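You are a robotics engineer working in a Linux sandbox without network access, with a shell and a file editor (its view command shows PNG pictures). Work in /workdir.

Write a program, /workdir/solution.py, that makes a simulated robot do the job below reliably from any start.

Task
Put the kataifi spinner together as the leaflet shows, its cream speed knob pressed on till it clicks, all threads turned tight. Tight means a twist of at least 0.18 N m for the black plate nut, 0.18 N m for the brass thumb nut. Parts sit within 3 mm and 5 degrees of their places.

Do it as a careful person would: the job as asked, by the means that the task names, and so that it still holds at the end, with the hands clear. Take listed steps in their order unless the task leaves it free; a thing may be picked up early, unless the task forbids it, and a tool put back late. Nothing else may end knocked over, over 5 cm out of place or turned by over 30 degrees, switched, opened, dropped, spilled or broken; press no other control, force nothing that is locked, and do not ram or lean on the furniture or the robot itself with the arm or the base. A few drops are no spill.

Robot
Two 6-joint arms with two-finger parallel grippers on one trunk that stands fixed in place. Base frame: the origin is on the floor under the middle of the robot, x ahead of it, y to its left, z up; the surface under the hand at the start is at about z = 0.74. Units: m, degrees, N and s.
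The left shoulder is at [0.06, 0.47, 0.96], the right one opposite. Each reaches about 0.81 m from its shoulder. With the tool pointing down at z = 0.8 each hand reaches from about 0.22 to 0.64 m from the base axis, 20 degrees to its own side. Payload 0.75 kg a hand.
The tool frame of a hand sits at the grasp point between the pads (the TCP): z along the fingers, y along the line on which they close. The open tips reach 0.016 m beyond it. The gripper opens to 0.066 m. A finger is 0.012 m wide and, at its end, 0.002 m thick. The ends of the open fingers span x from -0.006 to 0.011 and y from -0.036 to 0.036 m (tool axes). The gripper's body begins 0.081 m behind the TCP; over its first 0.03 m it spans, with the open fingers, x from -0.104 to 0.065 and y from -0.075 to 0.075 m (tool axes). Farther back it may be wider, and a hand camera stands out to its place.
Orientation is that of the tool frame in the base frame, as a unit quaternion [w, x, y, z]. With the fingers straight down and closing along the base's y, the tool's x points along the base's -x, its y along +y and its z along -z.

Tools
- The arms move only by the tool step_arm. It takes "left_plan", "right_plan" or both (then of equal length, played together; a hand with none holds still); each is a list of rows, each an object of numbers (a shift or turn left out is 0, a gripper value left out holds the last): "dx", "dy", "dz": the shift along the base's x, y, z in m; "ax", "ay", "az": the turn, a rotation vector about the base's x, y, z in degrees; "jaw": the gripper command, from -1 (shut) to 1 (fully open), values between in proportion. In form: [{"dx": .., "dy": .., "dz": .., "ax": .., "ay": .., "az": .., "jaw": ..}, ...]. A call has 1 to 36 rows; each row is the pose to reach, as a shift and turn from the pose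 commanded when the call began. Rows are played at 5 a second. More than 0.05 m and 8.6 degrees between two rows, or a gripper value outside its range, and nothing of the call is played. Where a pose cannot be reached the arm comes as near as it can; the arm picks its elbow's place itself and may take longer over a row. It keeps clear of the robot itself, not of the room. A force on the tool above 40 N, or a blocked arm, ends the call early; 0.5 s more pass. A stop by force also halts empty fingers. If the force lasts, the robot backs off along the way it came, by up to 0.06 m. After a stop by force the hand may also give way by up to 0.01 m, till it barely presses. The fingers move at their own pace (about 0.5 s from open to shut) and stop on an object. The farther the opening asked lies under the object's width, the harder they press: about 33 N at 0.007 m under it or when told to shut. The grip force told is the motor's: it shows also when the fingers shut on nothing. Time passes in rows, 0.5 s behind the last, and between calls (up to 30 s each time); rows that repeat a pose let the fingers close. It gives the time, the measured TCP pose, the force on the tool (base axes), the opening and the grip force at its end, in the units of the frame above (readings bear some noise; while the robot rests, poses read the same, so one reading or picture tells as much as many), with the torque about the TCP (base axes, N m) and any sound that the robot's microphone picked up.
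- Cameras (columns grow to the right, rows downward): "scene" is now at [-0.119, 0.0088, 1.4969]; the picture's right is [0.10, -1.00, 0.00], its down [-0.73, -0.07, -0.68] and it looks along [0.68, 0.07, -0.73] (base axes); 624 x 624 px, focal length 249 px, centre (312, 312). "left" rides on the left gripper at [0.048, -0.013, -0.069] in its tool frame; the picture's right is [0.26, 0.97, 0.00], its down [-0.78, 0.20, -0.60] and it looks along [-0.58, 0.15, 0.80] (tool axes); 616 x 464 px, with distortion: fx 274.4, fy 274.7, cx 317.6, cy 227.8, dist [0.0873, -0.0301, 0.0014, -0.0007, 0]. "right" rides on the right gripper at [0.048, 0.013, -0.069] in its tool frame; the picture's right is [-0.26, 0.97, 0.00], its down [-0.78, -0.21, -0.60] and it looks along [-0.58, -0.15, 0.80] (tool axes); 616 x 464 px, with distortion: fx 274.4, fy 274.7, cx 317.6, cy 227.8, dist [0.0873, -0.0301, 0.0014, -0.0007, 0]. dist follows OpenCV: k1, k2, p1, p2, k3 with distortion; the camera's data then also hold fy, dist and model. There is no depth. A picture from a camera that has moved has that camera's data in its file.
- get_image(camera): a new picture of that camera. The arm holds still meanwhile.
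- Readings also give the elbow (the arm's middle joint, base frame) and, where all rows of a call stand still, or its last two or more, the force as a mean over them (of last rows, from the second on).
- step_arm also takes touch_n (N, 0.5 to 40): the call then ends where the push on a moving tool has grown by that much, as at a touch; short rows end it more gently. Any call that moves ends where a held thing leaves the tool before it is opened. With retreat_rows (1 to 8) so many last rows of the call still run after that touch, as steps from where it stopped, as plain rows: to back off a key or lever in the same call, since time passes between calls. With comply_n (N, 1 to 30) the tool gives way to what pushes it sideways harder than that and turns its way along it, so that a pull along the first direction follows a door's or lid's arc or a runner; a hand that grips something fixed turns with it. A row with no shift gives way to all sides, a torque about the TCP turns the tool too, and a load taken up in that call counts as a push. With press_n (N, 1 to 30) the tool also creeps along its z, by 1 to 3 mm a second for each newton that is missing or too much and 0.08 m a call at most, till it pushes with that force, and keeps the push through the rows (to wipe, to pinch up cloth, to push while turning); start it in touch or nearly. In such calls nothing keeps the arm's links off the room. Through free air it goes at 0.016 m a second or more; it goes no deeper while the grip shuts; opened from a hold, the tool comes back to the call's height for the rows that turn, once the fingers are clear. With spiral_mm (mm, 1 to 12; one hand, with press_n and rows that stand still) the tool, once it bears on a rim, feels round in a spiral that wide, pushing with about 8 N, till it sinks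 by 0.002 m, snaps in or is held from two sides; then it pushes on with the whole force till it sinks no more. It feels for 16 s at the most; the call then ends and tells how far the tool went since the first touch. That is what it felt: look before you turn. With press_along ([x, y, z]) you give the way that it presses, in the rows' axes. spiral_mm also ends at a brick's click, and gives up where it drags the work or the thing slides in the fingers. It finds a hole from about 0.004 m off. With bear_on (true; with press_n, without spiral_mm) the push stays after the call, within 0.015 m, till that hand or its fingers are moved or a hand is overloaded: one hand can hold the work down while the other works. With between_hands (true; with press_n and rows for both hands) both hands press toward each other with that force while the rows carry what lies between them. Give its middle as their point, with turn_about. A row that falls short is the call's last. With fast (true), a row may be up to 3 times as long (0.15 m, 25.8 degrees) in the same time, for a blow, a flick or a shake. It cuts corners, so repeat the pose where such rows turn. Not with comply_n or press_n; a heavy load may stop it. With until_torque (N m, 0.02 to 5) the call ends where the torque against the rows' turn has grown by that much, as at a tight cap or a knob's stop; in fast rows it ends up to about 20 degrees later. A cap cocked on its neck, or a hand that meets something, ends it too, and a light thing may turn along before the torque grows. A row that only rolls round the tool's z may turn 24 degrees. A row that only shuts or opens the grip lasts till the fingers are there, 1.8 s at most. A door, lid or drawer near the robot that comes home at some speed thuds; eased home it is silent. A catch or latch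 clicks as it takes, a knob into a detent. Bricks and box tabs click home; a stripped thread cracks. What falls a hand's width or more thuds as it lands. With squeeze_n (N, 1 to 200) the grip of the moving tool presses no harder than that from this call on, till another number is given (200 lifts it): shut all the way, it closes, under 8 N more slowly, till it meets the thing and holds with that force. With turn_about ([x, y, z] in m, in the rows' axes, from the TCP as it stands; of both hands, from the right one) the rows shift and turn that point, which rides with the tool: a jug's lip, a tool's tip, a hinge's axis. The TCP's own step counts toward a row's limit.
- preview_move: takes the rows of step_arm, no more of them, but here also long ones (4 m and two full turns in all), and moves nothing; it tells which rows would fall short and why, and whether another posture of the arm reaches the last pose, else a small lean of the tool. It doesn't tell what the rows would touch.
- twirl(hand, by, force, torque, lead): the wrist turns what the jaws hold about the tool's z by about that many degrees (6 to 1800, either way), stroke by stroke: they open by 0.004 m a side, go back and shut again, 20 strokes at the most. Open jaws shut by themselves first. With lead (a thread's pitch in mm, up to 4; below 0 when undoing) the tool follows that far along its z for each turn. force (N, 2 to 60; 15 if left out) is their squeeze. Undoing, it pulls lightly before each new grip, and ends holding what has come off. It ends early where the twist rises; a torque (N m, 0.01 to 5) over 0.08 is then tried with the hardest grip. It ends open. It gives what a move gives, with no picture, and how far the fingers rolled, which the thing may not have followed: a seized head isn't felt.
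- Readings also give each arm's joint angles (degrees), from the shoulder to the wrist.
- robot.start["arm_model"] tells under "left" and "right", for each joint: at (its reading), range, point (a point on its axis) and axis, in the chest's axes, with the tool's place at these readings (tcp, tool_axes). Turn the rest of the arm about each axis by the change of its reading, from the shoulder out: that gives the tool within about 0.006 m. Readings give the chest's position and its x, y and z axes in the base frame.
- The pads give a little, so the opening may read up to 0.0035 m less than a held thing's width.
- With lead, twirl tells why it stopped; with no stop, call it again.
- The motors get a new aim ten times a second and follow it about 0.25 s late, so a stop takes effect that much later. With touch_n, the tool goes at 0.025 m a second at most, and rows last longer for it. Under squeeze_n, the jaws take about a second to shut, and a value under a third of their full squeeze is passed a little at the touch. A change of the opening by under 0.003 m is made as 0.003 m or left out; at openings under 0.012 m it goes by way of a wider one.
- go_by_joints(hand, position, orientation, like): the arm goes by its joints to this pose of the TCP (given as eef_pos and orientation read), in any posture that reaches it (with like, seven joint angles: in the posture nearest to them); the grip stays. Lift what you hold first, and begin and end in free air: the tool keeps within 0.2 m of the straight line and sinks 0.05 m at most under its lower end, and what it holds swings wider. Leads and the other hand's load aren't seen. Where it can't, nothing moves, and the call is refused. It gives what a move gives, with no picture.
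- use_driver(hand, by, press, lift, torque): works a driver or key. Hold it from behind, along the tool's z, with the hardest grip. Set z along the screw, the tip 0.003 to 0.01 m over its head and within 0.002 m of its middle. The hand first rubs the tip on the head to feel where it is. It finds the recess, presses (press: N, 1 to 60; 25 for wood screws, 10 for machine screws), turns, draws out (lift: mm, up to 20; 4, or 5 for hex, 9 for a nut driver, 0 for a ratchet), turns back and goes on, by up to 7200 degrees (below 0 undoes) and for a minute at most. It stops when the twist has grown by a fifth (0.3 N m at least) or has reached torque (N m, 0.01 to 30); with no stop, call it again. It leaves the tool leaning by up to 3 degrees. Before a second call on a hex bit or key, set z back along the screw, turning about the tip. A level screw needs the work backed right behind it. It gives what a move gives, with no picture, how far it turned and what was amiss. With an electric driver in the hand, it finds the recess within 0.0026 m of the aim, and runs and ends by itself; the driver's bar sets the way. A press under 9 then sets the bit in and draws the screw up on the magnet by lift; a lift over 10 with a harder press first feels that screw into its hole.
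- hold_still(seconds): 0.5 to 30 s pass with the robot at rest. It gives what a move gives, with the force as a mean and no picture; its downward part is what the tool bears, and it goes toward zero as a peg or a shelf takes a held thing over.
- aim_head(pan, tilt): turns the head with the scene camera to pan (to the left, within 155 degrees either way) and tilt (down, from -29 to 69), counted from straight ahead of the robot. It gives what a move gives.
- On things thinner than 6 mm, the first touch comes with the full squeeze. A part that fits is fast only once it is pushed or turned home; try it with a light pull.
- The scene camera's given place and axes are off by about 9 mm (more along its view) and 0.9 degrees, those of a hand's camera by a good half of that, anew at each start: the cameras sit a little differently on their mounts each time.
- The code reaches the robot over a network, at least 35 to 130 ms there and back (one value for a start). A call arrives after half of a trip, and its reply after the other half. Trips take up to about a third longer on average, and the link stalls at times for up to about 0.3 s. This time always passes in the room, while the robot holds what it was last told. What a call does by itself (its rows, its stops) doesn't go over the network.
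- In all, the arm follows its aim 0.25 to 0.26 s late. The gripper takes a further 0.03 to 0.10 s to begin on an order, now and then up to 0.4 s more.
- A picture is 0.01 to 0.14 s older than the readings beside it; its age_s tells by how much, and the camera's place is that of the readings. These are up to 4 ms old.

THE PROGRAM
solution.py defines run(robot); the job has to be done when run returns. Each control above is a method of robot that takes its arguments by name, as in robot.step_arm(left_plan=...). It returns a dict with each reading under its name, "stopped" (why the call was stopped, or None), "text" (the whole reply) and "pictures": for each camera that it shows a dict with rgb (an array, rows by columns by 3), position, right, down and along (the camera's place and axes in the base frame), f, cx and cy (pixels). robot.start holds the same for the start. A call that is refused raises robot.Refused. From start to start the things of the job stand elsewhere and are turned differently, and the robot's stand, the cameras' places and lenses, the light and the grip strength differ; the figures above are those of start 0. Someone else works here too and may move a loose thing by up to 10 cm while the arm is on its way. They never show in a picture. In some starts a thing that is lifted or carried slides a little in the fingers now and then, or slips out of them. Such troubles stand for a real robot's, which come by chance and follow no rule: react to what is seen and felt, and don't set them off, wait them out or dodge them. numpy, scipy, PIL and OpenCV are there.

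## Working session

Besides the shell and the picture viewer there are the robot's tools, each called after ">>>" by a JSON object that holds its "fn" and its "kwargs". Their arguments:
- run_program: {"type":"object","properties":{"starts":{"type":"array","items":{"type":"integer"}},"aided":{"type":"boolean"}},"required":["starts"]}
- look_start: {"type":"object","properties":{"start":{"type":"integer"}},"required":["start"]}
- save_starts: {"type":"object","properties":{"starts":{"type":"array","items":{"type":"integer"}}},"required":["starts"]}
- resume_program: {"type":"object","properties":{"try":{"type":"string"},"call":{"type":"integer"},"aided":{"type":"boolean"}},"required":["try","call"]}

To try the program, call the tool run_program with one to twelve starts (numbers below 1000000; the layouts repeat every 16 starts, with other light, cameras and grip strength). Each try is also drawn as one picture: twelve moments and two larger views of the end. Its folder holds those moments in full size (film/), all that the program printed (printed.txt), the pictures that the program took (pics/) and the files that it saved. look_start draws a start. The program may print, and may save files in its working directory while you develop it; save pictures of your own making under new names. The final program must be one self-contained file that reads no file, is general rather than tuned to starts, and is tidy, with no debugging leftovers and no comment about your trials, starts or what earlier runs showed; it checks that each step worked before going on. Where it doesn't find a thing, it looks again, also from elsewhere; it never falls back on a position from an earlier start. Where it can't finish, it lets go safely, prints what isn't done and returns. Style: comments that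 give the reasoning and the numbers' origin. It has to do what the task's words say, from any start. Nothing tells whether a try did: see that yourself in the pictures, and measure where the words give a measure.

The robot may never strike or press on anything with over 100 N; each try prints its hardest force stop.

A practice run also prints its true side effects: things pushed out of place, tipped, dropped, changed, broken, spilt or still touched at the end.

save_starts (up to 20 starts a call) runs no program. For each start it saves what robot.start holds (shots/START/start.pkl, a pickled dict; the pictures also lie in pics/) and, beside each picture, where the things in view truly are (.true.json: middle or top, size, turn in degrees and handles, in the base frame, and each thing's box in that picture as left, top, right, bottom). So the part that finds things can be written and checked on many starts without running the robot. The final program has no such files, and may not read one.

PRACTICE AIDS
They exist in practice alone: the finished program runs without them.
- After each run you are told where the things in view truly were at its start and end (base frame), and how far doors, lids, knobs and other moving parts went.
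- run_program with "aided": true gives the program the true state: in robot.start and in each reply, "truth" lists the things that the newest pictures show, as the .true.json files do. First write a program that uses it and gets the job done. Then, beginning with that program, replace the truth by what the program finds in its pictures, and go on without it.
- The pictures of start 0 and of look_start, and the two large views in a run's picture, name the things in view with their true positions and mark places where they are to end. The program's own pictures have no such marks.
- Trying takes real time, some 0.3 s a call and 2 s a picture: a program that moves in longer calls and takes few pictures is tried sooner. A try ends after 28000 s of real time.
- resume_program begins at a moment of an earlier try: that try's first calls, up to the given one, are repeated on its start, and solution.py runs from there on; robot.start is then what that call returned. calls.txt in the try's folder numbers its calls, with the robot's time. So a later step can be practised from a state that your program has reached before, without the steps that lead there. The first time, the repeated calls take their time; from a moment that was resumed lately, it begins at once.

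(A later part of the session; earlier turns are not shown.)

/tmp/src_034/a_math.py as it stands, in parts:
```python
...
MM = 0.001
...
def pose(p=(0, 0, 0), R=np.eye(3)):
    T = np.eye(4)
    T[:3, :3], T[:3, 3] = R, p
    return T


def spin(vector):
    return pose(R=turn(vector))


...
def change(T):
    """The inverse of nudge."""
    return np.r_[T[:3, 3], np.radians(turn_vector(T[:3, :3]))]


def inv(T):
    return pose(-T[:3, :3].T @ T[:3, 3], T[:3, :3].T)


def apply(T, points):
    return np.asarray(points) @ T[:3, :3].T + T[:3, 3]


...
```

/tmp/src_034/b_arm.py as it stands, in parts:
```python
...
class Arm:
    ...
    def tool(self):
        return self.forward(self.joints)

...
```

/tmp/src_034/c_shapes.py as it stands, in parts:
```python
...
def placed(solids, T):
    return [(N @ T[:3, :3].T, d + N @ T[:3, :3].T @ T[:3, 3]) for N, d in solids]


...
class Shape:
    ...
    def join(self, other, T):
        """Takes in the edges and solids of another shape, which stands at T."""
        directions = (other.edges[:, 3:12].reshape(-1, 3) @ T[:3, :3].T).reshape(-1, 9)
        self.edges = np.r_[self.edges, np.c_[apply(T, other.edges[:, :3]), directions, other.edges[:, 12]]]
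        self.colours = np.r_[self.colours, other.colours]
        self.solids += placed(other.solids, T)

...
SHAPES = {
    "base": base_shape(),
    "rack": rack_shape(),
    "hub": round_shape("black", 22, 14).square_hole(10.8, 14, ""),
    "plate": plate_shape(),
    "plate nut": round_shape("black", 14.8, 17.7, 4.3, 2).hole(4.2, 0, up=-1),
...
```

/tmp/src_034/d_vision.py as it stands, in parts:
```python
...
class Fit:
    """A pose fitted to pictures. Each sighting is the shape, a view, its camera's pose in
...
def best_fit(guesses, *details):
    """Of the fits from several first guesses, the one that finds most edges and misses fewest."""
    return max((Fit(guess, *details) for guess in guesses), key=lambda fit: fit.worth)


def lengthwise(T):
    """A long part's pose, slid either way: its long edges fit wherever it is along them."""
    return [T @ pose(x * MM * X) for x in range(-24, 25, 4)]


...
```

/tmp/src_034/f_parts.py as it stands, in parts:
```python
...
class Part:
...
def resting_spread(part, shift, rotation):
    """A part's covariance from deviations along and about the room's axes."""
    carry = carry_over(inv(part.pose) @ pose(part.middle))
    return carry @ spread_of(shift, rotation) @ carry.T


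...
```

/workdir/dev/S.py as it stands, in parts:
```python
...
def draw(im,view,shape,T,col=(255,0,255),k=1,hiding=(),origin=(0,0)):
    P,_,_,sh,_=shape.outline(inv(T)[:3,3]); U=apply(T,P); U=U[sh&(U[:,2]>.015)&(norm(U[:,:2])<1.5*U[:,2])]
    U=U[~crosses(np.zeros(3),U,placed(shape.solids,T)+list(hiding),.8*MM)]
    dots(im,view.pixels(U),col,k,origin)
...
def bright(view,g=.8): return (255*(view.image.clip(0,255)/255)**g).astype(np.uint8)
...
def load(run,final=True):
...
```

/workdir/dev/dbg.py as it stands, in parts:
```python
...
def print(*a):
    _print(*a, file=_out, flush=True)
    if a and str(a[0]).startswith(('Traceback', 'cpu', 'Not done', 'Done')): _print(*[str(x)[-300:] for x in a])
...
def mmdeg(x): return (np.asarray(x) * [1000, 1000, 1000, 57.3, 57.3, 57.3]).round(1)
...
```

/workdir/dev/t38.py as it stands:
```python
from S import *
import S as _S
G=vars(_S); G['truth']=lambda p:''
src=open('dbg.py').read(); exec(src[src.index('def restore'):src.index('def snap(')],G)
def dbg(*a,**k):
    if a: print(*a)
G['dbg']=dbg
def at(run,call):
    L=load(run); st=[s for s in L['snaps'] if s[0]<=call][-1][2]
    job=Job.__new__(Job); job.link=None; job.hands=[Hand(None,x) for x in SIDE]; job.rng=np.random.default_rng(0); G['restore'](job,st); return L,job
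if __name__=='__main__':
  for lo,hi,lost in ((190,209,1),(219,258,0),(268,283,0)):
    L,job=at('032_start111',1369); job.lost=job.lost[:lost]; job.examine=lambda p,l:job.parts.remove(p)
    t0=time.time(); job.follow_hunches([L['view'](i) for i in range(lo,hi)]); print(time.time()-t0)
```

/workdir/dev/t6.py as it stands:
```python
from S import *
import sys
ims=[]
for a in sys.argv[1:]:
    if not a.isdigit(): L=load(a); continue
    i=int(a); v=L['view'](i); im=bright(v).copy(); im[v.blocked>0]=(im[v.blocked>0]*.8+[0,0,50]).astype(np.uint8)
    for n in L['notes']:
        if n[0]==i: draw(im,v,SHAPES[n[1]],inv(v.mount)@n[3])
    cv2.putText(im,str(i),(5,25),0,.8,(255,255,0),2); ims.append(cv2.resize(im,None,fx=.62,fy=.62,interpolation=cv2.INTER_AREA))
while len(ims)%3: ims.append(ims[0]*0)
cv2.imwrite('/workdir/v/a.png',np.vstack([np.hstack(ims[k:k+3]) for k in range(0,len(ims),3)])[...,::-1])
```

```bash
cd /workdir/dev; export OMP_NUM_THREADS=1; cat S.py; cat > t41.py <<'E'
from S import *
import sys
L=load(sys.argv[1]); ims=[]
for a in sys.argv[2:]:
    i=int(a); v=L['view'](i); im=bright(v).copy(); raw=im.copy()
    for n in L['notes']:
        if n[0]==i: draw(im,v,SHAPES[n[1]],inv(v.mount)@n[3])
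    ims.append(np.hstack([raw,im]))
cv2.imwrite('/workdir/v/a.png',np.vstack(ims)[...,::-1])
E
python t41.py 034_start143 187
```

```text
import glob,pickle,json,sys,time
for _f in sorted(glob.glob('/workdir/src/[a-z]_*.py')): exec(compile(open(_f).read(),_f,'exec'))
QUIET=False
def dbg(*a,**k):
    if a and not QUIET: print(*a)
def mmdeg(x): return (np.asarray(x)*[1000,1000,1000,57.3,57.3,57.3]).round(1)
from scipy.optimize import least_squares
BASE=SHAPES['base']
from sheet import sheet,plot
np.set_printoptions(suppress=True,linewidth=170,precision=2)
def draw(im,view,shape,T,col=(255,0,255),k=1,hiding=(),origin=(0,0)):
    P,_,_,sh,_=shape.outline(inv(T)[:3,3]); U=apply(T,P); U=U[sh&(U[:,2]>.015)&(norm(U[:,:2])<1.5*U[:,2])]
    U=U[~crosses(np.zeros(3),U,placed(shape.solids,T)+list(hiding),.8*MM)]
    dots(im,view.pixels(U),col,k,origin)
def dots(im,px,col=(255,0,255),k=1,origin=(0,0)):
    for p in px:
        if np.abs(p).max()<3000: cv2.circle(im,tuple((((p-origin+.5)*k-.5)*16).astype(int).tolist()),int(12*max(1,k*.4)),col,-1,cv2.LINE_AA,4)
def bright(view,g=.8): return (255*(view.image.clip(0,255)/255)**g).astype(np.uint8)
class FakeLink:
    def __init__(s,r): s.readings=r
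def load(run,final=True):
    L=pickle.load(open(f'/workdir/runs/{run}/log.pkl','rb'))
    import os
    if os.path.exists(f'/workdir/runs/{run}/cal.pkl'):
        c=pickle.load(open(f'/workdir/runs/{run}/cal.pkl','rb')); L['base']=c.pop('base'); L['arms']=c
    def view(i):
        d=L['views'][i]; rgb=cv2.imdecode(np.frombuffer(d['png'],np.uint8),1); v=View(dict(d['meta'],rgb=rgb)); off,root,M=L['arms'][d['hand']]
        v.hand=d['hand']; v.opening=d['opening']; v.read=d['read']; v.tool=root@forward(v.hand,d['read']+off); v.mount=M; v.camera=v.tool@M; v.index=i
        v.block([(N,e+MM) for N,e in placed(finger_solids(v.opening),inv(M))]); return v
    L['wood']=dict(L.get('woods',{}))
    def view2(i):
        v=view(i)
        if v.hand not in L['wood']: L['wood'][v.hand]=wood_of([view(j) for j in range(4,min(20,len(L['views']))) if L['views'][j]['hand']==v.hand],L['base'])
        v.wood=L['wood'][v.hand]; return v
    L['view']=view2; return L
SURVEYS=sorted(p.split('/')[-1] for p in glob.glob('/workdir/runs/01[12]_*'))
KIND={'spinner base':'base','black drive hub':'hub','copper hot plate':'plate','spacer sleeve':'sleeve','brass nozzle':'nozzle','nozzle bar':'bar','white batter hopper':'hopper','hopper lid':'lid','black plate nut':'plate nut','brass thumb nut':'thumb nut','cream speed knob':'knob'}
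def truths(L,upto=None):
    """things seen in any call, with 'T': rough pose of the foot in my calibrated frame"""
    seen=[]
    for t in [L['truth0']]+[c[2].get('truth') for c in L['calls'][:upto]]:
        for o in (t if isinstance(t,list) else []):
            if 'centre' in o and not any(s['name']==o['name'] and norm(np.subtract(s['centre'],o['centre']))<.004 for s in seen): seen.append(dict(o))
    b=[o for o in seen if o['name']=='spinner base'][0]; yb=b['yaw']
    if abs(wrap(yb-yaw_of(L['base'])))>90: yb+=180
    M=L['base']@inv(flat(*b['centre'][:2],TABLE,yb))
    for o in seen: o['kind']=KIND.get(o['name'],o['name']); o['T']=M@flat(*o['centre'][:2],o['foot_top_z'][0],o['yaw']); o['p']=apply(M,o['centre'])
    return seen
def crop(v,p,half=.035,n=96):
    c=v.pixels(apply(inv(v.camera),p)); r=half*v.K[0,0]/apply(inv(v.camera),p)[2]
    g=np.linspace(-r,r,n); return v.sample(v.image,np.stack(np.meshgrid(c[0]+g,c[1]+g),-1)).clip(0,255).astype(np.uint8)
def best_view(V,p):
    def s(v):
        U=apply(inv(v.camera),p); px=v.pixels(U[None])
        ok=U[2]>.02 and v.free(px+np.array([[0,0],[25,0],[-25,0],[0,25],[0,-25]])).all()
        return norm(U)+(0 if ok else 9)
    return min(V,key=s)
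def wood_of(V,base):
    cs=[]
    for v in V:
        px=v.grid(8).reshape(-1,2); d=v.rays(px)@v.camera[:3,:3].T; P=v.camera[:3,3]+d*((TABLE-v.camera[2,3])/np.minimum(d[:,2],-1e-3))[:,None]
        b=P-base[:3,3]; ok=v.free(px)&(b[:,0]>-.26)&(b[:,0]<.15)&(np.abs(b[:,1])<.5)
        c=np.stack(chroma(v.sample(v.image,px[ok])),-1); cs.append(c[(c[:,0]>-.05)&(c[:,1]<-.12)])
    return np.median(np.concatenate(cs),0)

def param_fit(build,p0,groups,iters=(8,5,3,2,2),vs=.5,free_rot=False):
    """groups: list of (pose guess, [views]); each group has x,y,yaw; each view a shift with prior vs mm"""
    p=np.array(p0,float); n=len(p); G=len(groups); nv=sum(len(g[1]) for g in groups); x=np.r_[p,np.zeros(3*G+3*nv)]
    def poses(x):
        out=[];j=n+3*G
        for g,(T,V) in enumerate(groups):
            a=x[n+3*g:n+3*g+3]; T=pose(T[:3,3]+[a[0]*MM,a[1]*MM,0],turn(a[2]*Z)@T[:3,:3])
            for v in V: out.append((v,inv(v.camera)@pose(x[j:j+3]*MM)@T)); j+=3
        return out
    for reach in iters:
        sh=build(*x[:n]); F=[v.find_edges(sh,T,reach) for v,T in poses(x)]; ne=len(sh.edges)
        def res(y):
            sh=build(*y[:n]); assert len(sh.edges)==ne
            r=[Fit.misses(sh,v,T,*f)[0]*np.sqrt(f[2])/.4 for (v,T),f in zip(poses(y),F)]
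            return np.concatenate(r+[y[n+3*G:]/vs*2,y[n:n+3*G]/20,(y[:n]-p)/2])
        s=least_squares(res,x,loss='cauchy',f_scale=max(1,reach/2),diff_step=None,max_nfev=25); x=s.x
    cov=np.linalg.inv(s.jac.T@s.jac); print('params',x[:n].round(2),'+-',np.sqrt(np.diag(cov))[:n].round(2),'med res px',(np.median(np.abs(s.fun))*.4).round(2))
    return build(*x[:n]),poses(x)
def overlay(v,shape,T,half,n=200,centre=None):
    p=apply(T,shape.skin.mean(0) if centre is None else centre); c=v.pixels(p); r=half*v.K[0,0]/p[2]; g=np.linspace(-r,r,n)
    im=v.sample(bright(v),np.stack(np.meshgrid(c[0]+g,c[1]+g),-1),cv2.INTER_CUBIC).copy()
    i,planes,w=v.find_edges(shape,T,2); px=v.pixels(apply(T,shape.outline(inv(T)[:3,3])[0][i])); px=(px-c+r)/(2*r)*(n-1)
    dots(im,px[w>0],(255,0,255)); dots(im,px[w==0],(0,255,255)); return im

def replay(run,st=None):
    """eyes with fresh arms + raw views of a survey run"""
    L=load(run); eyes={}
    for h in SIDE:
        e=Eye(Arm(None,h)); eyes[h]=e
    def mk(i):
        d=L['views'][i]; e=eyes[d['hand']]; v=View(dict(d['meta'],rgb=cv2.imdecode(np.frombuffer(d['png'],np.uint8),1))); v.eye,v.read,v.opening,v.hand,v.index=e,d['read'],d['opening'],d['hand'],i
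        e.locate(v); v.block([(N,x+MM) for N,x in placed(finger_solids(v.opening),inv(e.mount))]); return v
    F=[mk(i) for i in range(4)]
    for h,e in eyes.items(): assert e.find_mount([v for v in F if v.hand==h])
    return L,eyes,mk
```

View /workdir/v/a.png

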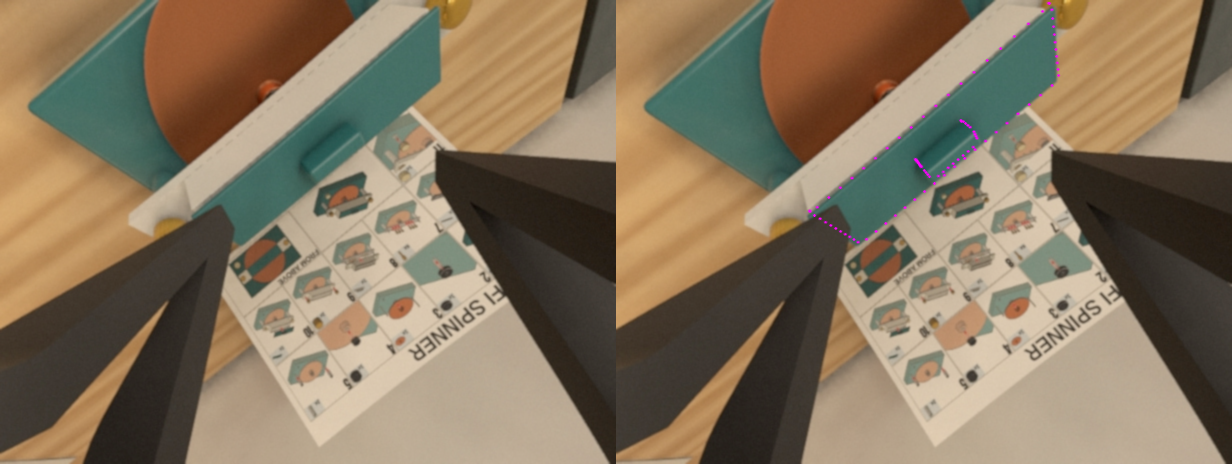

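```bash
cd /workdir; python - <<'E'
import cv2
im=cv2.imread('v/a.png'); a=cv2.resize(im[0:260,110:480],None,fx=2.4,fy=2.4,interpolation=cv2.INTER_CUBIC); cv2.imwrite('v/b.png',a)
E
grep -H "SEAT lid" runs/03[24]_*/dbg.txt runs/027_*/dbg.txt | cut -c6-200; cat src/d_vision.py | sed -n 95,251p
```

```text
032_start100/dbg.txt:   SEAT lid 156 0.8 65 [ 0.2 -0.1 -0.5 -1.8  0.4 -0.4] 
032_start101/dbg.txt:   SEAT lid 188 0.83 64 [ 1.2 -0.6 -1.3 -2.  -0.5  0.2] 
032_start102/dbg.txt:   SEAT lid 215 0.81 46 [ 1.6 -1.3  0.3 -0.3 -0.4 -0.5] 
032_start103/dbg.txt:   SEAT lid 178 0.86 71 [-0.2 -0.9  0.2 -1.1 -0.5 -0.3] 
032_start104/dbg.txt:   SEAT lid 232 0.91 70 [-0.6 -0.9 -1.  -0.  -0.1  0.2] 
032_start105/dbg.txt:   SEAT lid 178 0.86 66 [-0.7  0.  -0.7 -0.1  0.  -0.1] 
032_start106/dbg.txt:   SEAT lid 164 0.8 66 [-0.2  0.9 -0.  -0.7 -0.2 -0.2] 
032_start107/dbg.txt:   SEAT lid 156 0.77 71 [ 0.2 -0.4 -1.1 -2.  -0.6  0.5] 
032_start108/dbg.txt:   SEAT lid 187 0.77 70 [ 0.2  1.7 -0.4 -1.4  0.5 -0.2] 
032_start109/dbg.txt:   SEAT lid 151 0.84 64 [-0.3  0.2 -1.  -0.1 -0.4  0.1] 
032_start110/dbg.txt:   SEAT lid 156 0.77 72 [ 1.4 -1.7 -0.4 -0.3  0.2 -0.4] 
032_start111/dbg.txt:   SEAT lid 171 0.76 59 [ 0.1 -0.1 -1.1 -1.4 -0.9  0.9] 
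034_start112/dbg.txt:   SEAT lid 164 0.91 70 [-0.2 -0.9  0.3  0.1 -0.2  0.1] 
034_start113/dbg.txt:   SEAT lid 161 0.9 69 [ 0.3  0.8 -0.9  0.1 -0.4  0. ] 
034_start114/dbg.txt:   SEAT lid 169 0.84 69 [ 0.8 -0.6 -0.3 -0.  -0.1  0.1] 
034_start118/dbg.txt:   SEAT lid 160 0.8 48 [-0.3  0.2 -0.4 -0.6 -0.3 -0.3] 
034_start119/dbg.txt:   SEAT lid 191 0.77 63 [-0.2  0.6 -0.7 -1.  -0.4 -0.1] 
034_start123/dbg.txt:   SEAT lid 156 0.71 61 [ 0.6 -0.3 -0.6 -1.9 -0.   0.3] 
034_start126/dbg.txt:   SEAT lid 157 0.81 76 [ 1.9 -1.  -1.4  0.6 -0.2  0.1] 
034_start127/dbg.txt:   SEAT lid 153 0.78 61 [ 1.1  0.1  0.1 -1.5 -0.8  0.5] 
034_start143/dbg.txt:   SEAT lid 187 0.67 54 [ 1.6  0.4 -1.4  2.9 -1.3  1.4] 
027_start64/dbg.txt:   SEAT lid 159 0.81 61 [-0.3  0.4 -0.3  0.  -0.  -0. ] TRUE(0,0,172.0) tilt 0 yaw -180 base [0.529, 0.078],-91.0
027_start65/dbg.txt:   SEAT lid 160 0.87 66 [ 0.6  0.8 -1.2  0.2 -0.4  0.1] TRUE(-1,-1,172.0) tilt 0 yaw 0 base [0.511, 0.095],-88.0
027_start66/dbg.txt:   SEAT lid 172 0.86 67 [ 3.   0.4  0.2  0.1  0.6 -0.1] TRUE(0,0,172.0) tilt 0 yaw -180 base [0.505, 0.1],-90.0
027_start66/dbg.txt:   SEAT lid 173 0.89 72 [ 0.7  0.7  0.5  0.6 -0.6  0.2] TRUE(0,0,172.0) tilt 0 yaw -180 base [0.505, 0.1],-90.0
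027_start67/dbg.txt:   SEAT lid 229 0.82 69 [-1.3  0.1  0.1 -1.  -0.5 -0.4] TRUE(-1,0,172.0) tilt 0 yaw -180 base [0.527, -0.106],-87.0
027_start68/dbg.txt:   SEAT lid 190 0.82 67 [ 0.   0.   0.6 -1.5 -0.9  0.8] TRUE(0,0,172.0) tilt 0 yaw -180 base [0.524, 0.031],-96.0
027_start69/dbg.txt:   SEAT lid 174 0.76 65 [ 3.   0.4 -0.1 -1.5  0.3 -0.3] TRUE(-0,1,172.0) tilt 0 yaw 0 base [0.48, -0.021],86.0
027_start69/dbg.txt:   SEAT lid 175 0.8 66 [ 1.   1.7  1.4 -0.1 -1.   0. ] TRUE(-0,1,172.0) tilt 0 yaw 0 base [0.48, -0.021],86.0
027_start70/dbg.txt:   SEAT lid 173 0.89 72 [-0.4 -0.  -0.2 -0.6 -0.4 -0.5] TRUE(1,0,172.0) tilt 0 yaw 179 base [0.52, -0.14],-94.0
027_start71/dbg.txt:   SEAT lid 189 0.87 69 [ 0.2 -0.3  0.3 -1.1 -0.6 -0.1] TRUE(0,0,172.0) tilt 0 yaw 0 base [0.51, -0.124],-90.0
027_start72/dbg.txt:   SEAT lid 205 0.92 70 [ 0.3 -0.9 -0.7  0.1 -0.2  0.1] TRUE(-2,0,172.0) tilt 0 yaw -180 base [0.506, 0.074],-89.0
027_start73/dbg.txt:   SEAT lid 279 0.84 64 [ 0.4 -0.7 -1.   0.3 -0.   0.3] TRUE(0,1,172.0) tilt 0 yaw -179 base [0.528, 0.081],-88.0
027_start74/dbg.txt:   SEAT lid 204 0.74 62 [-1.1 -0.4  1.5 -0.6  0.3 -0.1] TRUE(-1,1,172.0) tilt 0 yaw 0 base [0.517, 0.005],-88.0
            "brass": lambda: ramp(-blue - 0.3 * np.maximum(red, 0), 0.12, 0.35),
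        }[colour]()

    def judge(self, colour, border, inside, outside):
        """How well a step from inside to outside fits an edge of this colour."""
        if colour == "hole":
            return outside.sum(-1) < inside.sum(-1)
        if colour == "":
            return np.ones(inside.shape[:2])
        within, beyond = self.likeness(colour, inside), self.likeness(colour, outside)
        if colour == "finger":
            return within * (outside.sum(-1) > 1.25 * inside.sum(-1)) * sigmoid((outside.max(-1) - 55) / 8)
        if colour == "white":
            return within * (inside.sum(-1) > outside.sum(-1))
        if colour in ("cream", "steel"):  # their upright faces are as dull as the wood
            return np.maximum(within, 0.3) * (1 - 0.7 * border * beyond)
        return within * (1 - border * beyond)

    def find_edges(self, shape, T, reach, hiding=()):
        """Searches reach pixels across each edge of shape, whose pose in the camera is T.

        Returns the edge points that should show, and for each the image line that
        was found (as a plane through the camera) and its weight, 0 if there is none.
        """
        points, tangents, outward, shows, border = shape.outline(inv(T)[:3, 3])
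        U = apply(T, points)
        i = np.flatnonzero(shows & (U[:, 2] > 0.015) & (norm(U[:, :2]) < 1.5 * U[:, 2]))
        # A rounded edge lies deeper within the thing's own solids, whose edges are sharp.
        depth = 0.8 * MM + 0.3 * np.minimum(shape.edges[i, 12:], 4.5 * MM)
        hidden = crosses(np.zeros(3), U[i], placed(shape.solids, T), depth)
        i = i[~hidden & ~crosses(np.zeros(3), U[i], hiding, 0.8 * MM)]
        i = i[self.free(self.pixels(U[i]))] if len(i) else i
        if not len(i):
            return i, np.zeros((0, 3)), np.zeros(0)
        U, at = U[i], self.pixels(U[i])
        along = unit(self.pixels(U + 1e-4 * tangents[i] @ T[:3, :3].T) - at)
        across = along[:, ::-1] * [-1, 1]
        across *= np.sign(((self.pixels(U + 1e-4 * outward[i] @ T[:3, :3].T) - at) * across).sum(1) + 1e-15)[:, None]
        steps = np.arange(-reach - 3, reach + 3.1, 0.5)
        track = at[:, None] + steps[:, None] * across[:, None]
        profile = sum(self.sample(self.image, track + k * along[:, None]) for k in (-1, 0, 1)) / 3
        inner = (track > 2).all(-1) & (track < np.array(self.blocked.shape[::-1]) - 3).all(-1)
        clear = self.free(track) & inner
        steps, slope = steps[6:-6], norm(profile[:, 7:-5] - profile[:, 5:-7])
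        score = slope * (1 - 0.5 * (steps / reach) ** 2) * (clear[:, 1:-11] & clear[:, 11:-1])
        for colour in set(shape.colours[i]):
            k = shape.colours[i] == colour
            score[k] *= self.judge(colour, border[i][k, None], profile[k, 1:-11], profile[k, 11:-1])
        score[:, 1:-1] *= (slope[:, 1:-1] >= slope[:, 2:]) & (slope[:, 1:-1] > slope[:, :-2])
        rows, best = np.arange(len(i)), score[:, 1:-1].argmax(1) + 1
        a, b, c = (slope[rows, best + k] for k in (-1, 0, 1))
        shift = steps[best] + np.clip(0.25 * (a - c) / np.minimum(a - 2 * b + c, -1e-6), -0.25, 0.25)
        found = at + shift[:, None] * across
        planes = np.cross(self.rays(found), self.rays(found + along))
        strength = score[rows, best]
        # A step of 2.5 grey levels is above the grain; one of 15 is as sure as any.
        return i, planes / norm(planes[:, :2])[:, None], (strength > 2.5) * np.minimum(strength / 15, 1)


def wood_in(views):
    """The chroma of the table's top, which fills most of what these views show of its plane."""
    samples = []
    for view in views:
        pixels = view.grid(8).reshape(-1, 2)
        rays = view.rays(pixels) @ view.camera[:3, :3].T
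        x = view.camera[0, 3] + rays[:, 0] * (TABLE - view.camera[2, 3]) / np.minimum(rays[:, 2], -1e-3)
        pixels = pixels[view.free(pixels) & (x > 0.26) & (x < 0.68)]
        samples.append(np.stack(chroma(view.sample(view.image, pixels)), -1))
    samples = np.concatenate(samples)
    return np.median(samples[(samples[:, 0] > -0.05) & (samples[:, 1] < -0.12)], 0)


CHANCE = 8  # the worth that a freer fit can gain by luck: that of three more edge points found


class Fit:
    """A pose fitted to pictures. Each sighting is the shape, a view, its camera's pose in
    the frame in which the pose is wanted, and the solids in that frame that may hide it.

    spread is the covariance of the first guess, in the shape's own axes. Afterwards
    share tells how many of the total edge points in sight were found where they should be.
    """

    def __init__(self, guess, spread, sightings, reaches):
        self.pose, prior = guess, np.linalg.inv(spread)
        for reach in reaches:
            found = [view.find_edges(shape, inv(camera) @ self.pose, reach, placed(hiding, inv(camera)))
                     for shape, view, camera, hiding in sightings]
            width = max(0.45, reach / 4)
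            for _ in range(4):
                miss, J, weight = map(np.concatenate, zip(*(
                    self.misses(shape, view, inv(camera) @ self.pose, *edges)
                    for (shape, view, camera, _), edges in zip(sightings, found))))
                robust = weight / (1 + (miss / width) ** 2) ** 2 / width**2
                self.information = J.T @ (robust[:, None] * J)
                slope = J.T @ (robust * miss) + prior @ change(inv(guess) @ self.pose)
                self.pose = self.pose @ nudge(-np.linalg.solve(self.information + prior, slope))
        self.count = int(((np.abs(miss) < 1) & (weight > 0)).sum())
        self.total, self.share = len(miss), self.count / max(len(miss), 1)
        self.worth = 3 * self.count - self.total

    @staticmethod
    def misses(shape, view, T, index, planes, weight):
        """How many pixels each edge point lies off its line, and how that changes with the pose."""
        points = shape.outline(inv(T)[:3, 3])[0][index]
        U = apply(T, points)
        miss = (U * planes).sum(1) / U[:, 2]
        slope = (planes - miss[:, None] * Z) / U[:, 2:] @ T[:3, :3]
        return view.K[0, 0] * miss, view.K[0, 0] * np.c_[slope, np.cross(points, slope)], weight


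def best_fit(guesses, *details):
    """Of the fits from several first guesses, the one that finds most edges and misses fewest."""
    return max((Fit(guess, *details) for guess in guesses), key=lambda fit: fit.worth)


def lengthwise(T):
    """A long part's pose, slid either way: its long edges fit wherever it is along them."""
    return [T @ pose(x * MM * X) for x in range(-24, 25, 4)]


def spread_of(shift, rotation):
    """A covariance from standard deviations in mm and degrees, one or three of each."""
    return np.diag(np.r_[np.broadcast_to(shift, 3) * MM, np.radians(np.broadcast_to(rotation, 3))] ** 2)


def carry_over(T):
    """Turns a small change, given in the axes of T, into the axes in which T is given."""
    R = T[:3, :3]
    return np.block([[R, np.cross(T[:3, 3], R.T).T], [np.zeros((3, 3)), R]])


def cover_teal(view, guess, spread, rng):
    """The base's pose in the camera at which its box covers most teal and least else."""
    # About 20 samples along the base, out to half a metre from where it should be.
    step = int(np.clip(view.K[0, 0] * 0.016 / norm(guess[:3, 3]), 3, 14))
    pixels = view.grid(step).reshape(-1, 2)
    pixels = pixels[norm(pixels - view.pixels(guess[:3, 3])) < 31 * step]
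    pixels = pixels[view.free(pixels)]
    gain = view.likeness("teal", view.sample(view.image, pixels)) - 0.5
    rays = view.rays(pixels).astype(np.float32)
    corners = np.array([[-158, -103, 0], [158, 103, BASE_TOP - 1]]) * MM

    def covered(x):
        T = inv(guess @ nudge(x))
        low, high = ((corners - T[:3, 3]).astype(np.float32)[:, None] / (rays @ T[:3, :3].T.astype(np.float32) + 1e-9))
        return gain[np.maximum(np.minimum(low, high).max(1), 0) < np.maximum(low, high).min(1)].sum()

    mean, prior = np.zeros(6), np.linalg.inv(spread)
    scatter = spread
    for _ in range(6):
        trials = np.r_[[mean], rng.multivariate_normal(mean, scatter, 160)]
        scores = [covered(x) - 0.3 * x @ prior @ x for x in trials]
        best = trials[np.argsort(scores)[-16:]]
        mean, scatter = best[-4:].mean(0), np.cov(best.T) + 0.15 * scatter
    return guess @ nudge(mean)
```

View /workdir/v/b.png

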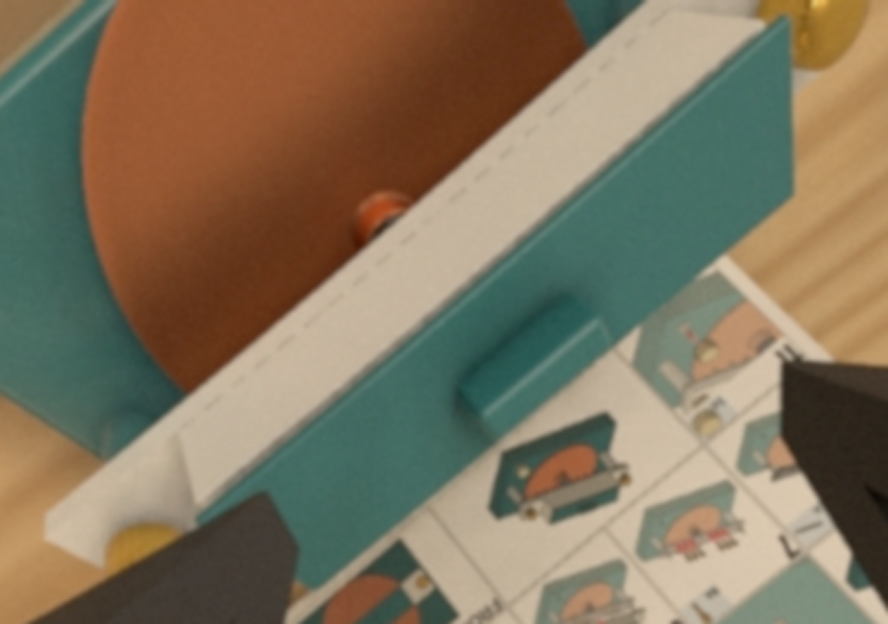

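```bash
cd /workdir/dev; export OMP_NUM_THREADS=1; cat > t42.py <<'E'
from t38 import *
import re,glob
G['dbg']=lambda *a,**k:None
for f in sorted(glob.glob('/workdir/runs/03[24]_*/dbg.txt')):
    run=f.split('/')[-2]; m=re.findall(r'SEAT lid (\d+)',open(f).read())
    if not m: continue
    L=load(run); i=int(m[0]); v=L['view'](i); n=[n for n in L['notes'] if n[0]==i and n[1]=='lid'][0]
    seat=v.tool@n[2]; part=Part('lid',seat); 
    hid=placed(SHAPES['hopper'].solids,seat@pose(-0.05*Z))
    sighting=[(part.shape,v,v.camera,hid)]
    out=[]
    for roll in (0,7.3,-7.3):
        g=seat@pose([0,np.sign(roll)*1.5*MM,abs(np.sign(roll))*3*MM])@pose(6*MM*Z)@spin(roll*X)@pose(-6*MM*Z)
        details=resting_spread(part,[1,1,3],1.5),sighting,(8,5,3,2)
        fit=Fit(g,*details); fit=best_fit(lengthwise(fit.pose)[4:9],*details)
        out.append(f"{fit.worth:4d} {mmdeg(change(inv(seat@pose(6*MM*Z))@fit.pose@pose(6*MM*Z)))[1:5]}")
    c=apply(inv(seat),v.camera[:3,3])/MM
    print(run[-3:],c.round(),' | '.join(out))
E
python t42.py
```

```text
100 [ 14. 124. 185.]  109 [ 1.   0.8 -1.2 -0.1] |   74 [ 1.2  4.7  7.7 -0.6] |   99 [-0.4 -1.3 -2.2 -0.2]
101 [ 21. 122. 185.]  109 [-0.4 -1.4 -2.  -0.6] |   74 [0.8 4.3 8.3 0.1] |  109 [-0.5 -1.4 -2.1 -0.6]
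102 [117. -45. 184.]   81 [-1.3  0.4 -0.3 -0.3] |   61 [-0.4 -2.9  4.9 -0.3] |   71 [-2.8  6.2 -6.7 -0.3]
103 [114. -47. 182.]  127 [-0.8  0.2 -1.1 -0.5] |   63 [ 0.4 -4.   5.7 -0. ] |  118 [-1.   0.9 -1.9 -0.6]
104 [118.  37. 185.]  136 [-0.9 -1.1  0.  -0.1] |   83 [-0.1  2.1  4.8 -0.9] |  106 [-1.2 -2.2 -4.4  1. ]
105 [117.  39. 182.]  124 [-0.1 -1.3 -0.2 -0.4] |   85 [ 0.8  2.3  4.6 -0.7] |  111 [-0.5 -3.  -4.7  0.9]
106 [-30. 120. 185.]  115 [ 1.5  0.7 -0.4  0.1] |   51 [1.6 4.6 8.8 0.9] |   75 [-1.3 -3.3 -2.6 -0.4]
107 [-21. 122. 186.]  121 [ 0.5 -0.4 -1.2  1.3] |  109 [ 0.3 -0.4  0.8  1.3] |  133 [-0.4 -1.3 -2.4 -0.6]
108 [-24. 121. 183.]  130 [ 1.4 -0.9 -2.  -0.9] |   62 [0.2 2.1 8.5 0.6] |  118 [ 1.2 -1.1 -2.5 -1. ]
109 [118. -36. 186.]  119 [ 0.2 -1.  -0.1 -0.5] |   85 [ 0.7 -3.   4.5 -0.3] |  104 [-0.5  2.3 -4.9 -0.7]
110 [-116.  -42.  184.]  149 [-1.4 -1.7  1.1  0.1] |  149 [-1.3 -2.   2.2 -0. ] |  140 [-2.   0.9 -2.1  0.6]
111 [ 35. 118. 186.]   96 [ 0.4 -0.6 -1.2 -0.6] |   64 [ 1.2  4.8  9.1 -0.9] |   89 [-1.5 -3.3 -2.6 -0.4]
112 [115.  45. 185.]  130 [-0.9  0.2  0.  -0.2] |  106 [-0.4  2.   2.4 -0.5] |  125 [-1.7 -2.6 -4.1  0.9]
113 [117.  40. 184.]  130 [ 0.8 -0.9  0.2 -0.4] |  134 [ 1.  -0.1  1.3 -0.5] |  115 [ 0.3 -3.  -4.3  0.1]
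114 [117.  42. 184.]  119 [-0.6 -0.3  0.1 -0.1] |   95 [ 0.1  2.1  3.4 -0.7] |  120 [-1.1 -2.4 -4.2  0.8]
118 [115. -44. 184.]   84 [ 0.3 -0.5 -0.6 -0.3] |   53 [ 1.4 -4.7  6.3 -0.5] |   74 [-0.8  4.3 -6.  -0.5]
119 [114. -47. 186.]  104 [ 0.7 -0.7 -1.  -0.4] |   37 [ 1.1  2.2  6.2 -0.7] |   94 [ 0.7 -0.9 -1.4 -1.2]
123 [-21. 122. 185.]  118 [ 0.2 -0.3 -1.7  1. ] |  124 [ 0.4 -0.1 -1.3  1. ] |  132 [-0.3 -0.7 -2.6 -0.8]
126 [-117.  -43.  183.]  146 [-0.9 -1.9  1.4  0.1] |  146 [-0.9 -2.   1.9  0.1] |  140 [-1.1 -1.2 -0.3  0.4]
127 [ 35. 119. 184.]  117 [ 0.7  0.9 -1.2 -0.7] |   75 [ 0.6  4.7  8.2 -1.1] |  123 [-0.6 -1.1 -2.1  0.1]
143 [-30. 120. 179.]   81 [-0.6 -2.4  2.5 -1.4] |  143 [1.4 2.1 7.3 0.5] |   50 [-1.9  3.4 -7.2 -0.4]
```

```bash
cd /workdir; grep -n "TROUBLE\|SLIPPED\|LOST\|EXAMINE\|hunch\|shove\|choose nozzle\|SEAT nozzle" runs/034_start117/dbg.txt | cut -c1-200 | head -90
```

```text
163:choose nozzle 0.6 ('left', 'nozzle', 'direct')
178:   SEAT nozzle 82 0.93 14 [-0.2  0.3 -0.4 -0.6 -0.4  0. ] 
180:choose nozzle 2.0 ('right', 'nozzle', 'direct')
195:   SEAT nozzle 88 0.91 20 [ 0.1 -0.1  1.  -0.   0.3  0. ] 
197:choose nozzle 4.9 ('left', 'nozzle', 'direct')
222:   SEAT nozzle 96 0.0 0 [0. 0. 0. 0. 0. 0.] 
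225:   SEAT nozzle 98 0.06 1 [-0.1  0.   0.  -0.1 -0.2  0. ] 
227:   SEAT nozzle 99 0.04 1 [ 0.1 -0.1  6.   0.1  0.1  0. ] 
228:   LOST nozzle [0.49 0.07 0.85]
230:TROUBLE the nozzle is not on its seat 
233:   SEAT nozzle 100 0.0 0 [0. 0. 0. 0. 0. 0.] 
236:   SEAT nozzle 102 0.09 2 [-0.   0.   6.6 -0.  -0.1  0. ] 
238:   SEAT nozzle 103 0.0 0 [0. 0. 0. 0. 0. 0.] 
239:   LOST nozzle [0.49 0.07 0.85]
244:choose nozzle 1.2 ('left', 'nozzle', 'direct')
247:   LOST nozzle [0.25 0.02 0.77]
249:TROUBLE the nozzle is not where it was 
261:   hunch nozzle 0.25 [0.25 0.   0.75]
262:   EXAMINE nozzle [155, 156] (0.73, 70, 'tilt', 82, array([  4.03, 233.26,   5.23])) 
263:   hunch nozzle 0.68 [0.51 0.06 0.87]
264:   EXAMINE nozzle [157, 158] (0.57, 58, 'tilt', 82, array([ 74.25,  -9.27, 128.04])) 
265:   hunch nozzle 0.47 [0.47 0.02 0.8 ]
266:   EXAMINE nozzle [159, 160] (0.0, 0, 'tilt', 82, array([38.18, 17.22, 55.54])) 
267:   hunch nozzle 0.34 [ 0.5  -0.03  0.82]
268:   EXAMINE nozzle [161, 162] (0.0, 0, 'tilt', 82, array([ -6.74, -15.54,  75.63])) 
270:choose nozzle 9.2 ('left', 'rack', 'aside')
283:choose nozzle 4.2 ('left', 'nozzle', 'direct')
301:   SEAT nozzle 173 0.61 14 [ 0.  -0.2  2.   0.1 -0.1 -0. ] 
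303:choose nozzle 5.8 ('right', 'nozzle', 'direct')
319:   SEAT nozzle 179 1.0 23 [-0.5 -0.3  0.7  0.6 -0.6  0. ] 
321:choose nozzle inf None
323:shove nozzle right 0.037 [-37.   2.   0.] [ 66.  48.  79. -39.  48.   5.] [-0.8 -8.1  9.1]
324:   LOST nozzle [ 0.37 -0.01  0.75]
326:TROUBLE the nozzle first had to be pushed to where there is room 
329:   EXAMINE nozzle [186, 187] (0.86, 89, 'tilt', 82, array([  6.95, 127.12,   6.12])) 
331:   hunch nozzle 0.42 [ 0.49 -0.09  0.87]
332:   EXAMINE nozzle [204, 205] (0.29, 13, 'tilt', 63, array([-72.32,  -8.47, 121.11])) 
333:   hunch nozzle 0.36 [ 0.5  -0.05  0.87]
334:   EXAMINE nozzle [206, 207] (0.15, 13, 'tilt', 82, array([-29.74, -16.23, 126.33])) 
335:   hunch nozzle 0.42 [ 0.45 -0.15  0.8 ]
336:   EXAMINE nozzle [208, 209] (0.0, 0, 'tilt', 35, array([-138.14,   31.04,   70.93])) 
337:   hunch nozzle 0.3 [ 0.47 -0.06  0.82]
338:   EXAMINE nozzle [210, 211] (0.0, 0, 'tilt', 35, array([-45.48,   9.53,  91.03])) 
340:choose nozzle 5.8 ('right', 'nozzle', 'aside')
353:choose nozzle 2.1 ('right', 'nozzle', 'direct')
368:   SEAT nozzle 222 1.0 23 [-0.3 -0.2  0.2  0.4 -0.7 -0. ] 
371:   SEAT nozzle 223 0.0 0 [0. 0. 0. 0. 0. 0.] 
374:   SEAT nozzle 225 0.0 0 [ 0.  0.  0. -0. -0.  0.] 
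376:   SEAT nozzle 226 0.0 0 [0. 0. 0. 0. 0. 0.] 
377:   LOST nozzle [ 0.48 -0.08  0.85]
380:   hunch nozzle 0.49 [0.5  0.06 0.87]
381:   EXAMINE nozzle [267, 268] (0.59, 57, 'tilt', 82, array([ 72.04,  -5.44, 127.43])) 
382:   hunch nozzle 0.43 [0.48 0.05 0.82]
383:   EXAMINE nozzle [269, 270] (0.25, 15, 'tilt', 102, array([65.1 ,  4.77, 90.15])) 
384:   hunch nozzle 0.39 [ 0.44 -0.02  0.82]
385:   EXAMINE nozzle [271, 272] (0.09, 9, 'tilt', 32, array([-7.34, 45.2 , 91.95])) 
386:   hunch nozzle 0.32 [ 0.5  -0.02  0.82]
387:   EXAMINE nozzle [273, 274] (0.33, 13, 'tilt', 82, array([ -3.63, -12.26,  74.13])) 
389:TROUBLE cannot find the nozzle 
392:   SEAT nozzle 275 0.0 0 [0. 0. 0. 0. 0. 0.] 
395:   SEAT nozzle 277 0.0 0 [0. 0. 0. 0. 0. 0.] 
397:   SEAT nozzle 278 0.0 0 [0. 0. 0. 0. 0. 0.] 
398:   LOST nozzle [ 0.48 -0.08  0.85]
401:   hunch nozzle 0.51 [0.5  0.02 0.8 ]
402:   EXAMINE nozzle [319, 320] (0.0, 0, 'tilt', 82, array([ 35.11, -10.71,  55.54])) 
403:   hunch nozzle 0.47 [ 0.48 -0.01  0.82]
404:   EXAMINE nozzle [321, 322] (0.9, 9, 'tilt', 31, array([ 0.1 ,  4.9 , 91.18])) 
406:choose nozzle inf None
408:TROUBLE found no way to move the nozzle 
410:choose nozzle inf None
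412:TROUBLE found no way to move the nozzle 
414:choose nozzle inf None
416:TROUBLE found no way to move the nozzle 
418:choose nozzle inf None
420:TROUBLE found no way to move the nozzle 
```

```bash
cd /workdir; sed -n 197,268p runs/034_start117/dbg.txt | cut -c1-200; cd dev; export OMP_NUM_THREADS=1; python t6.py 034_start117 93 94 95 96 157 158 267 268 322
```

```text
choose nozzle 4.9 ('left', 'nozzle', 'direct')
   confirm 89 (0.86, 42, array([-0. , -0.3, -0.1,  0.2,  0. , -0. ]))
pick nozzle left 4.9 lean 9 cam high [ -56.   43.   84.    1.   44. -106.] 22
   confirm 90 (0.85, 46, array([-0.3, -0.1,  0.8, -0.3, -0. , -0. ]))
   closed 0.013 27.2 [ 0.6 -0.   0.9  0.   0.1 -0.1]
   in hand 91 0.82 28 [-0.3  0.  -0.  -0.  -0.4  0.1]
   in hand 92 0.39 14 [-3.9 -0.1 -1.8  0.2 -9.6 -0.5]
   in hand 93 0.42 16 [ 1.2  0.1 -0.1  0.  -7.8 -0.1]
   in hand 94 0.39 15 [ 0.1  0.   0.   0.   0.  -0. ]
   base 94 0.83 18 [-0.2  0.3 -0.  -0.   0.   0.1]
== over nozzle call 603 t 985.9 view 95
      at [-2.3  0.8 39.4 -0.1  1.1 -0.2] [-1.9, 0.9, 8.8]
      at [-1.5  0.7 38.4 -0.1  0.8 -0.2] [-1.3, -0.2, 6.9]
   >> 607 998.3 step_arm the left tool went since the first touch: [0.0014, -0.0001, -0.0301] | stopped in row 6 (left hand): it sank and bears again, or is held from two sides; the commanded pose is 
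      at [-2.5  0.3  8.  -0.2  0.4 -0. ] [-1.3, 2.6, 0.2]
      at [-4.7  1.3  8.1  0.3  1.3  0. ] [-4.3, 6.1, 6.2]
   >> 609 1017.6 step_arm the left tool went since the first touch: [-0.0086, -0.0017, -0.0031]
      at [1.8 5.5 5.2 0.9 3.1 0.1] [3.0, -6.1, 10.0]
      at [2.3 5.5 5.2 0.9 2.9 0.1] [4.5, -7.6, 8.0]
   >> 611 1031.7 step_arm the left tool went since the first touch: [-0.0111, -0.0049, 0.0002]
      at [12.  12.3  5.4  0.3  2.5  0.9] [3.3, -2.0, 8.4]
   in hand 95 0.0 0 [-0.  0.  0.  0.  0.  0.]
      at [12.  12.3  5.4  0.3  2.5  0.9] [3.3, -2.0, 8.4]
== after nozzle call 615 t 1036.0 view 96
   base 96 0.84 38 [-0.1  0.2 -0.  -0.  -0.   0.1]
   SEAT nozzle 96 0.0 0 [0. 0. 0. 0. 0. 0.] 
   base 97 0.83 35 [ 0.3  0.  -0.2  0.  -0.  -0.2]
   base 98 0.9 42 [ 0.2  0.1 -0.1  0.  -0.  -0. ]
   SEAT nozzle 98 0.06 1 [-0.1  0.   0.  -0.1 -0.2  0. ] 
   base 99 0.82 38 [ 0.1  0.7 -0.3  0.  -0.  -0.1]
   SEAT nozzle 99 0.04 1 [ 0.1 -0.1  6.   0.1  0.1  0. ] 
   LOST nozzle [0.49 0.07 0.85]
== trouble call 628 t 1049.5 view 100
TROUBLE the nozzle is not on its seat 
Trying again: the nozzle is not on its seat.
   base 100 0.78 40 [ 0.3  0.   0.1  0.  -0.1 -0.1]
   SEAT nozzle 100 0.0 0 [0. 0. 0. 0. 0. 0.] 
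   base 101 0.67 42 [-0.6  0.2  0.1  0.  -0.  -0.1]
   base 102 1.0 41 [ 0.   0.  -0.3  0.   0.   0. ]
   SEAT nozzle 102 0.09 2 [-0.   0.   6.6 -0.  -0.1  0. ] 
   base 103 1.0 9 [ 0.2 -0.5  0.1 -0.  -0.   0. ]
   SEAT nozzle 103 0.0 0 [0. 0. 0. 0. 0. 0.] 
   LOST nozzle [0.49 0.07 0.85]
search ['nozzle'] [ 0.35 -0.07] [0.63 0.21] 8
search ['nozzle'] [ 0.21 -0.6 ] [0.69 0.56] 4
   racked [0.26 0.03 0.77] (0.52, 66, array([0.3, 0.4, 0. , 0. , 0. , 0. ]))
== after nozzle call 708 t 1156.8 view 126
choose nozzle 1.2 ('left', 'nozzle', 'direct')
   confirm 126 (0.04, 1, array([-0.9,  1. ,  0. , -0. , -0. ,  0. ]))
   farther 0.48 10 [-9.5  8.3  0.1  0.2 -0.  -1.5]
   LOST nozzle [0.25 0.02 0.77]
== trouble call 713 t 1169.0 view 127
TROUBLE the nozzle is not where it was 
Trying again: the nozzle is not where it was.
search ['nozzle'] [ 0.21 -0.12] [0.39 0.16] 8
   racked [0.26 0.02 0.77] (0.05, 91, array([-0.4, -0.4,  0. ,  0. , -0. , -0. ]))
   racked [0.26 0.02 0.77] (0.18, 95, array([-0.7,  0.6,  0.1, -0. ,  0. ,  0. ]))
   racked [0.26 0.02 0.77] (0.09, 93, array([-0.3,  1.4,  0.1, -0. , -0. ,  0. ]))
   racked [0.26 0.02 0.77] (0.1, 100, array([-0.7,  1.2,  0.1, -0. , -0. , -0. ]))
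search ['nozzle'] [ 0.21 -0.6 ] [0.69 0.56] 4
   racked [0.26 0.05 0.77] (0.13, 79, array([ 0.8,  1.3, -0.1, -0. ,  0. , -0. ]))
   racked [0.26 0.04 0.77] (0.16, 87, array([-1.6,  2.2,  0.2, -0. , -0. ,  0. ]))
   racked [0.26 0.05 0.77] (0.13, 45, array([ 0.7,  0.8, -0.1, -0. ,  0. , -0. ]))
   racked [0.26 0.04 0.77] (0.17, 89, array([-1.6,  1.6,  0.2, -0. , -0. ,  0. ]))
   hunch nozzle 0.25 [0.25 0.   0.75]
   EXAMINE nozzle [155, 156] (0.73, 70, 'tilt', 82, array([  4.03, 233.26,   5.23])) 
   hunch nozzle 0.68 [0.51 0.06 0.87]
   EXAMINE nozzle [157, 158] (0.57, 58, 'tilt', 82, array([ 74.25,  -9.27, 128.04])) 
   hunch nozzle 0.47 [0.47 0.02 0.8 ]
   EXAMINE nozzle [159, 160] (0.0, 0, 'tilt', 82, array([38.18, 17.22, 55.54])) 
   hunch nozzle 0.34 [ 0.5  -0.03  0.82]
   EXAMINE nozzle [161, 162] (0.0, 0, 'tilt', 82, array([ -6.74, -15.54,  75.63])) 
```

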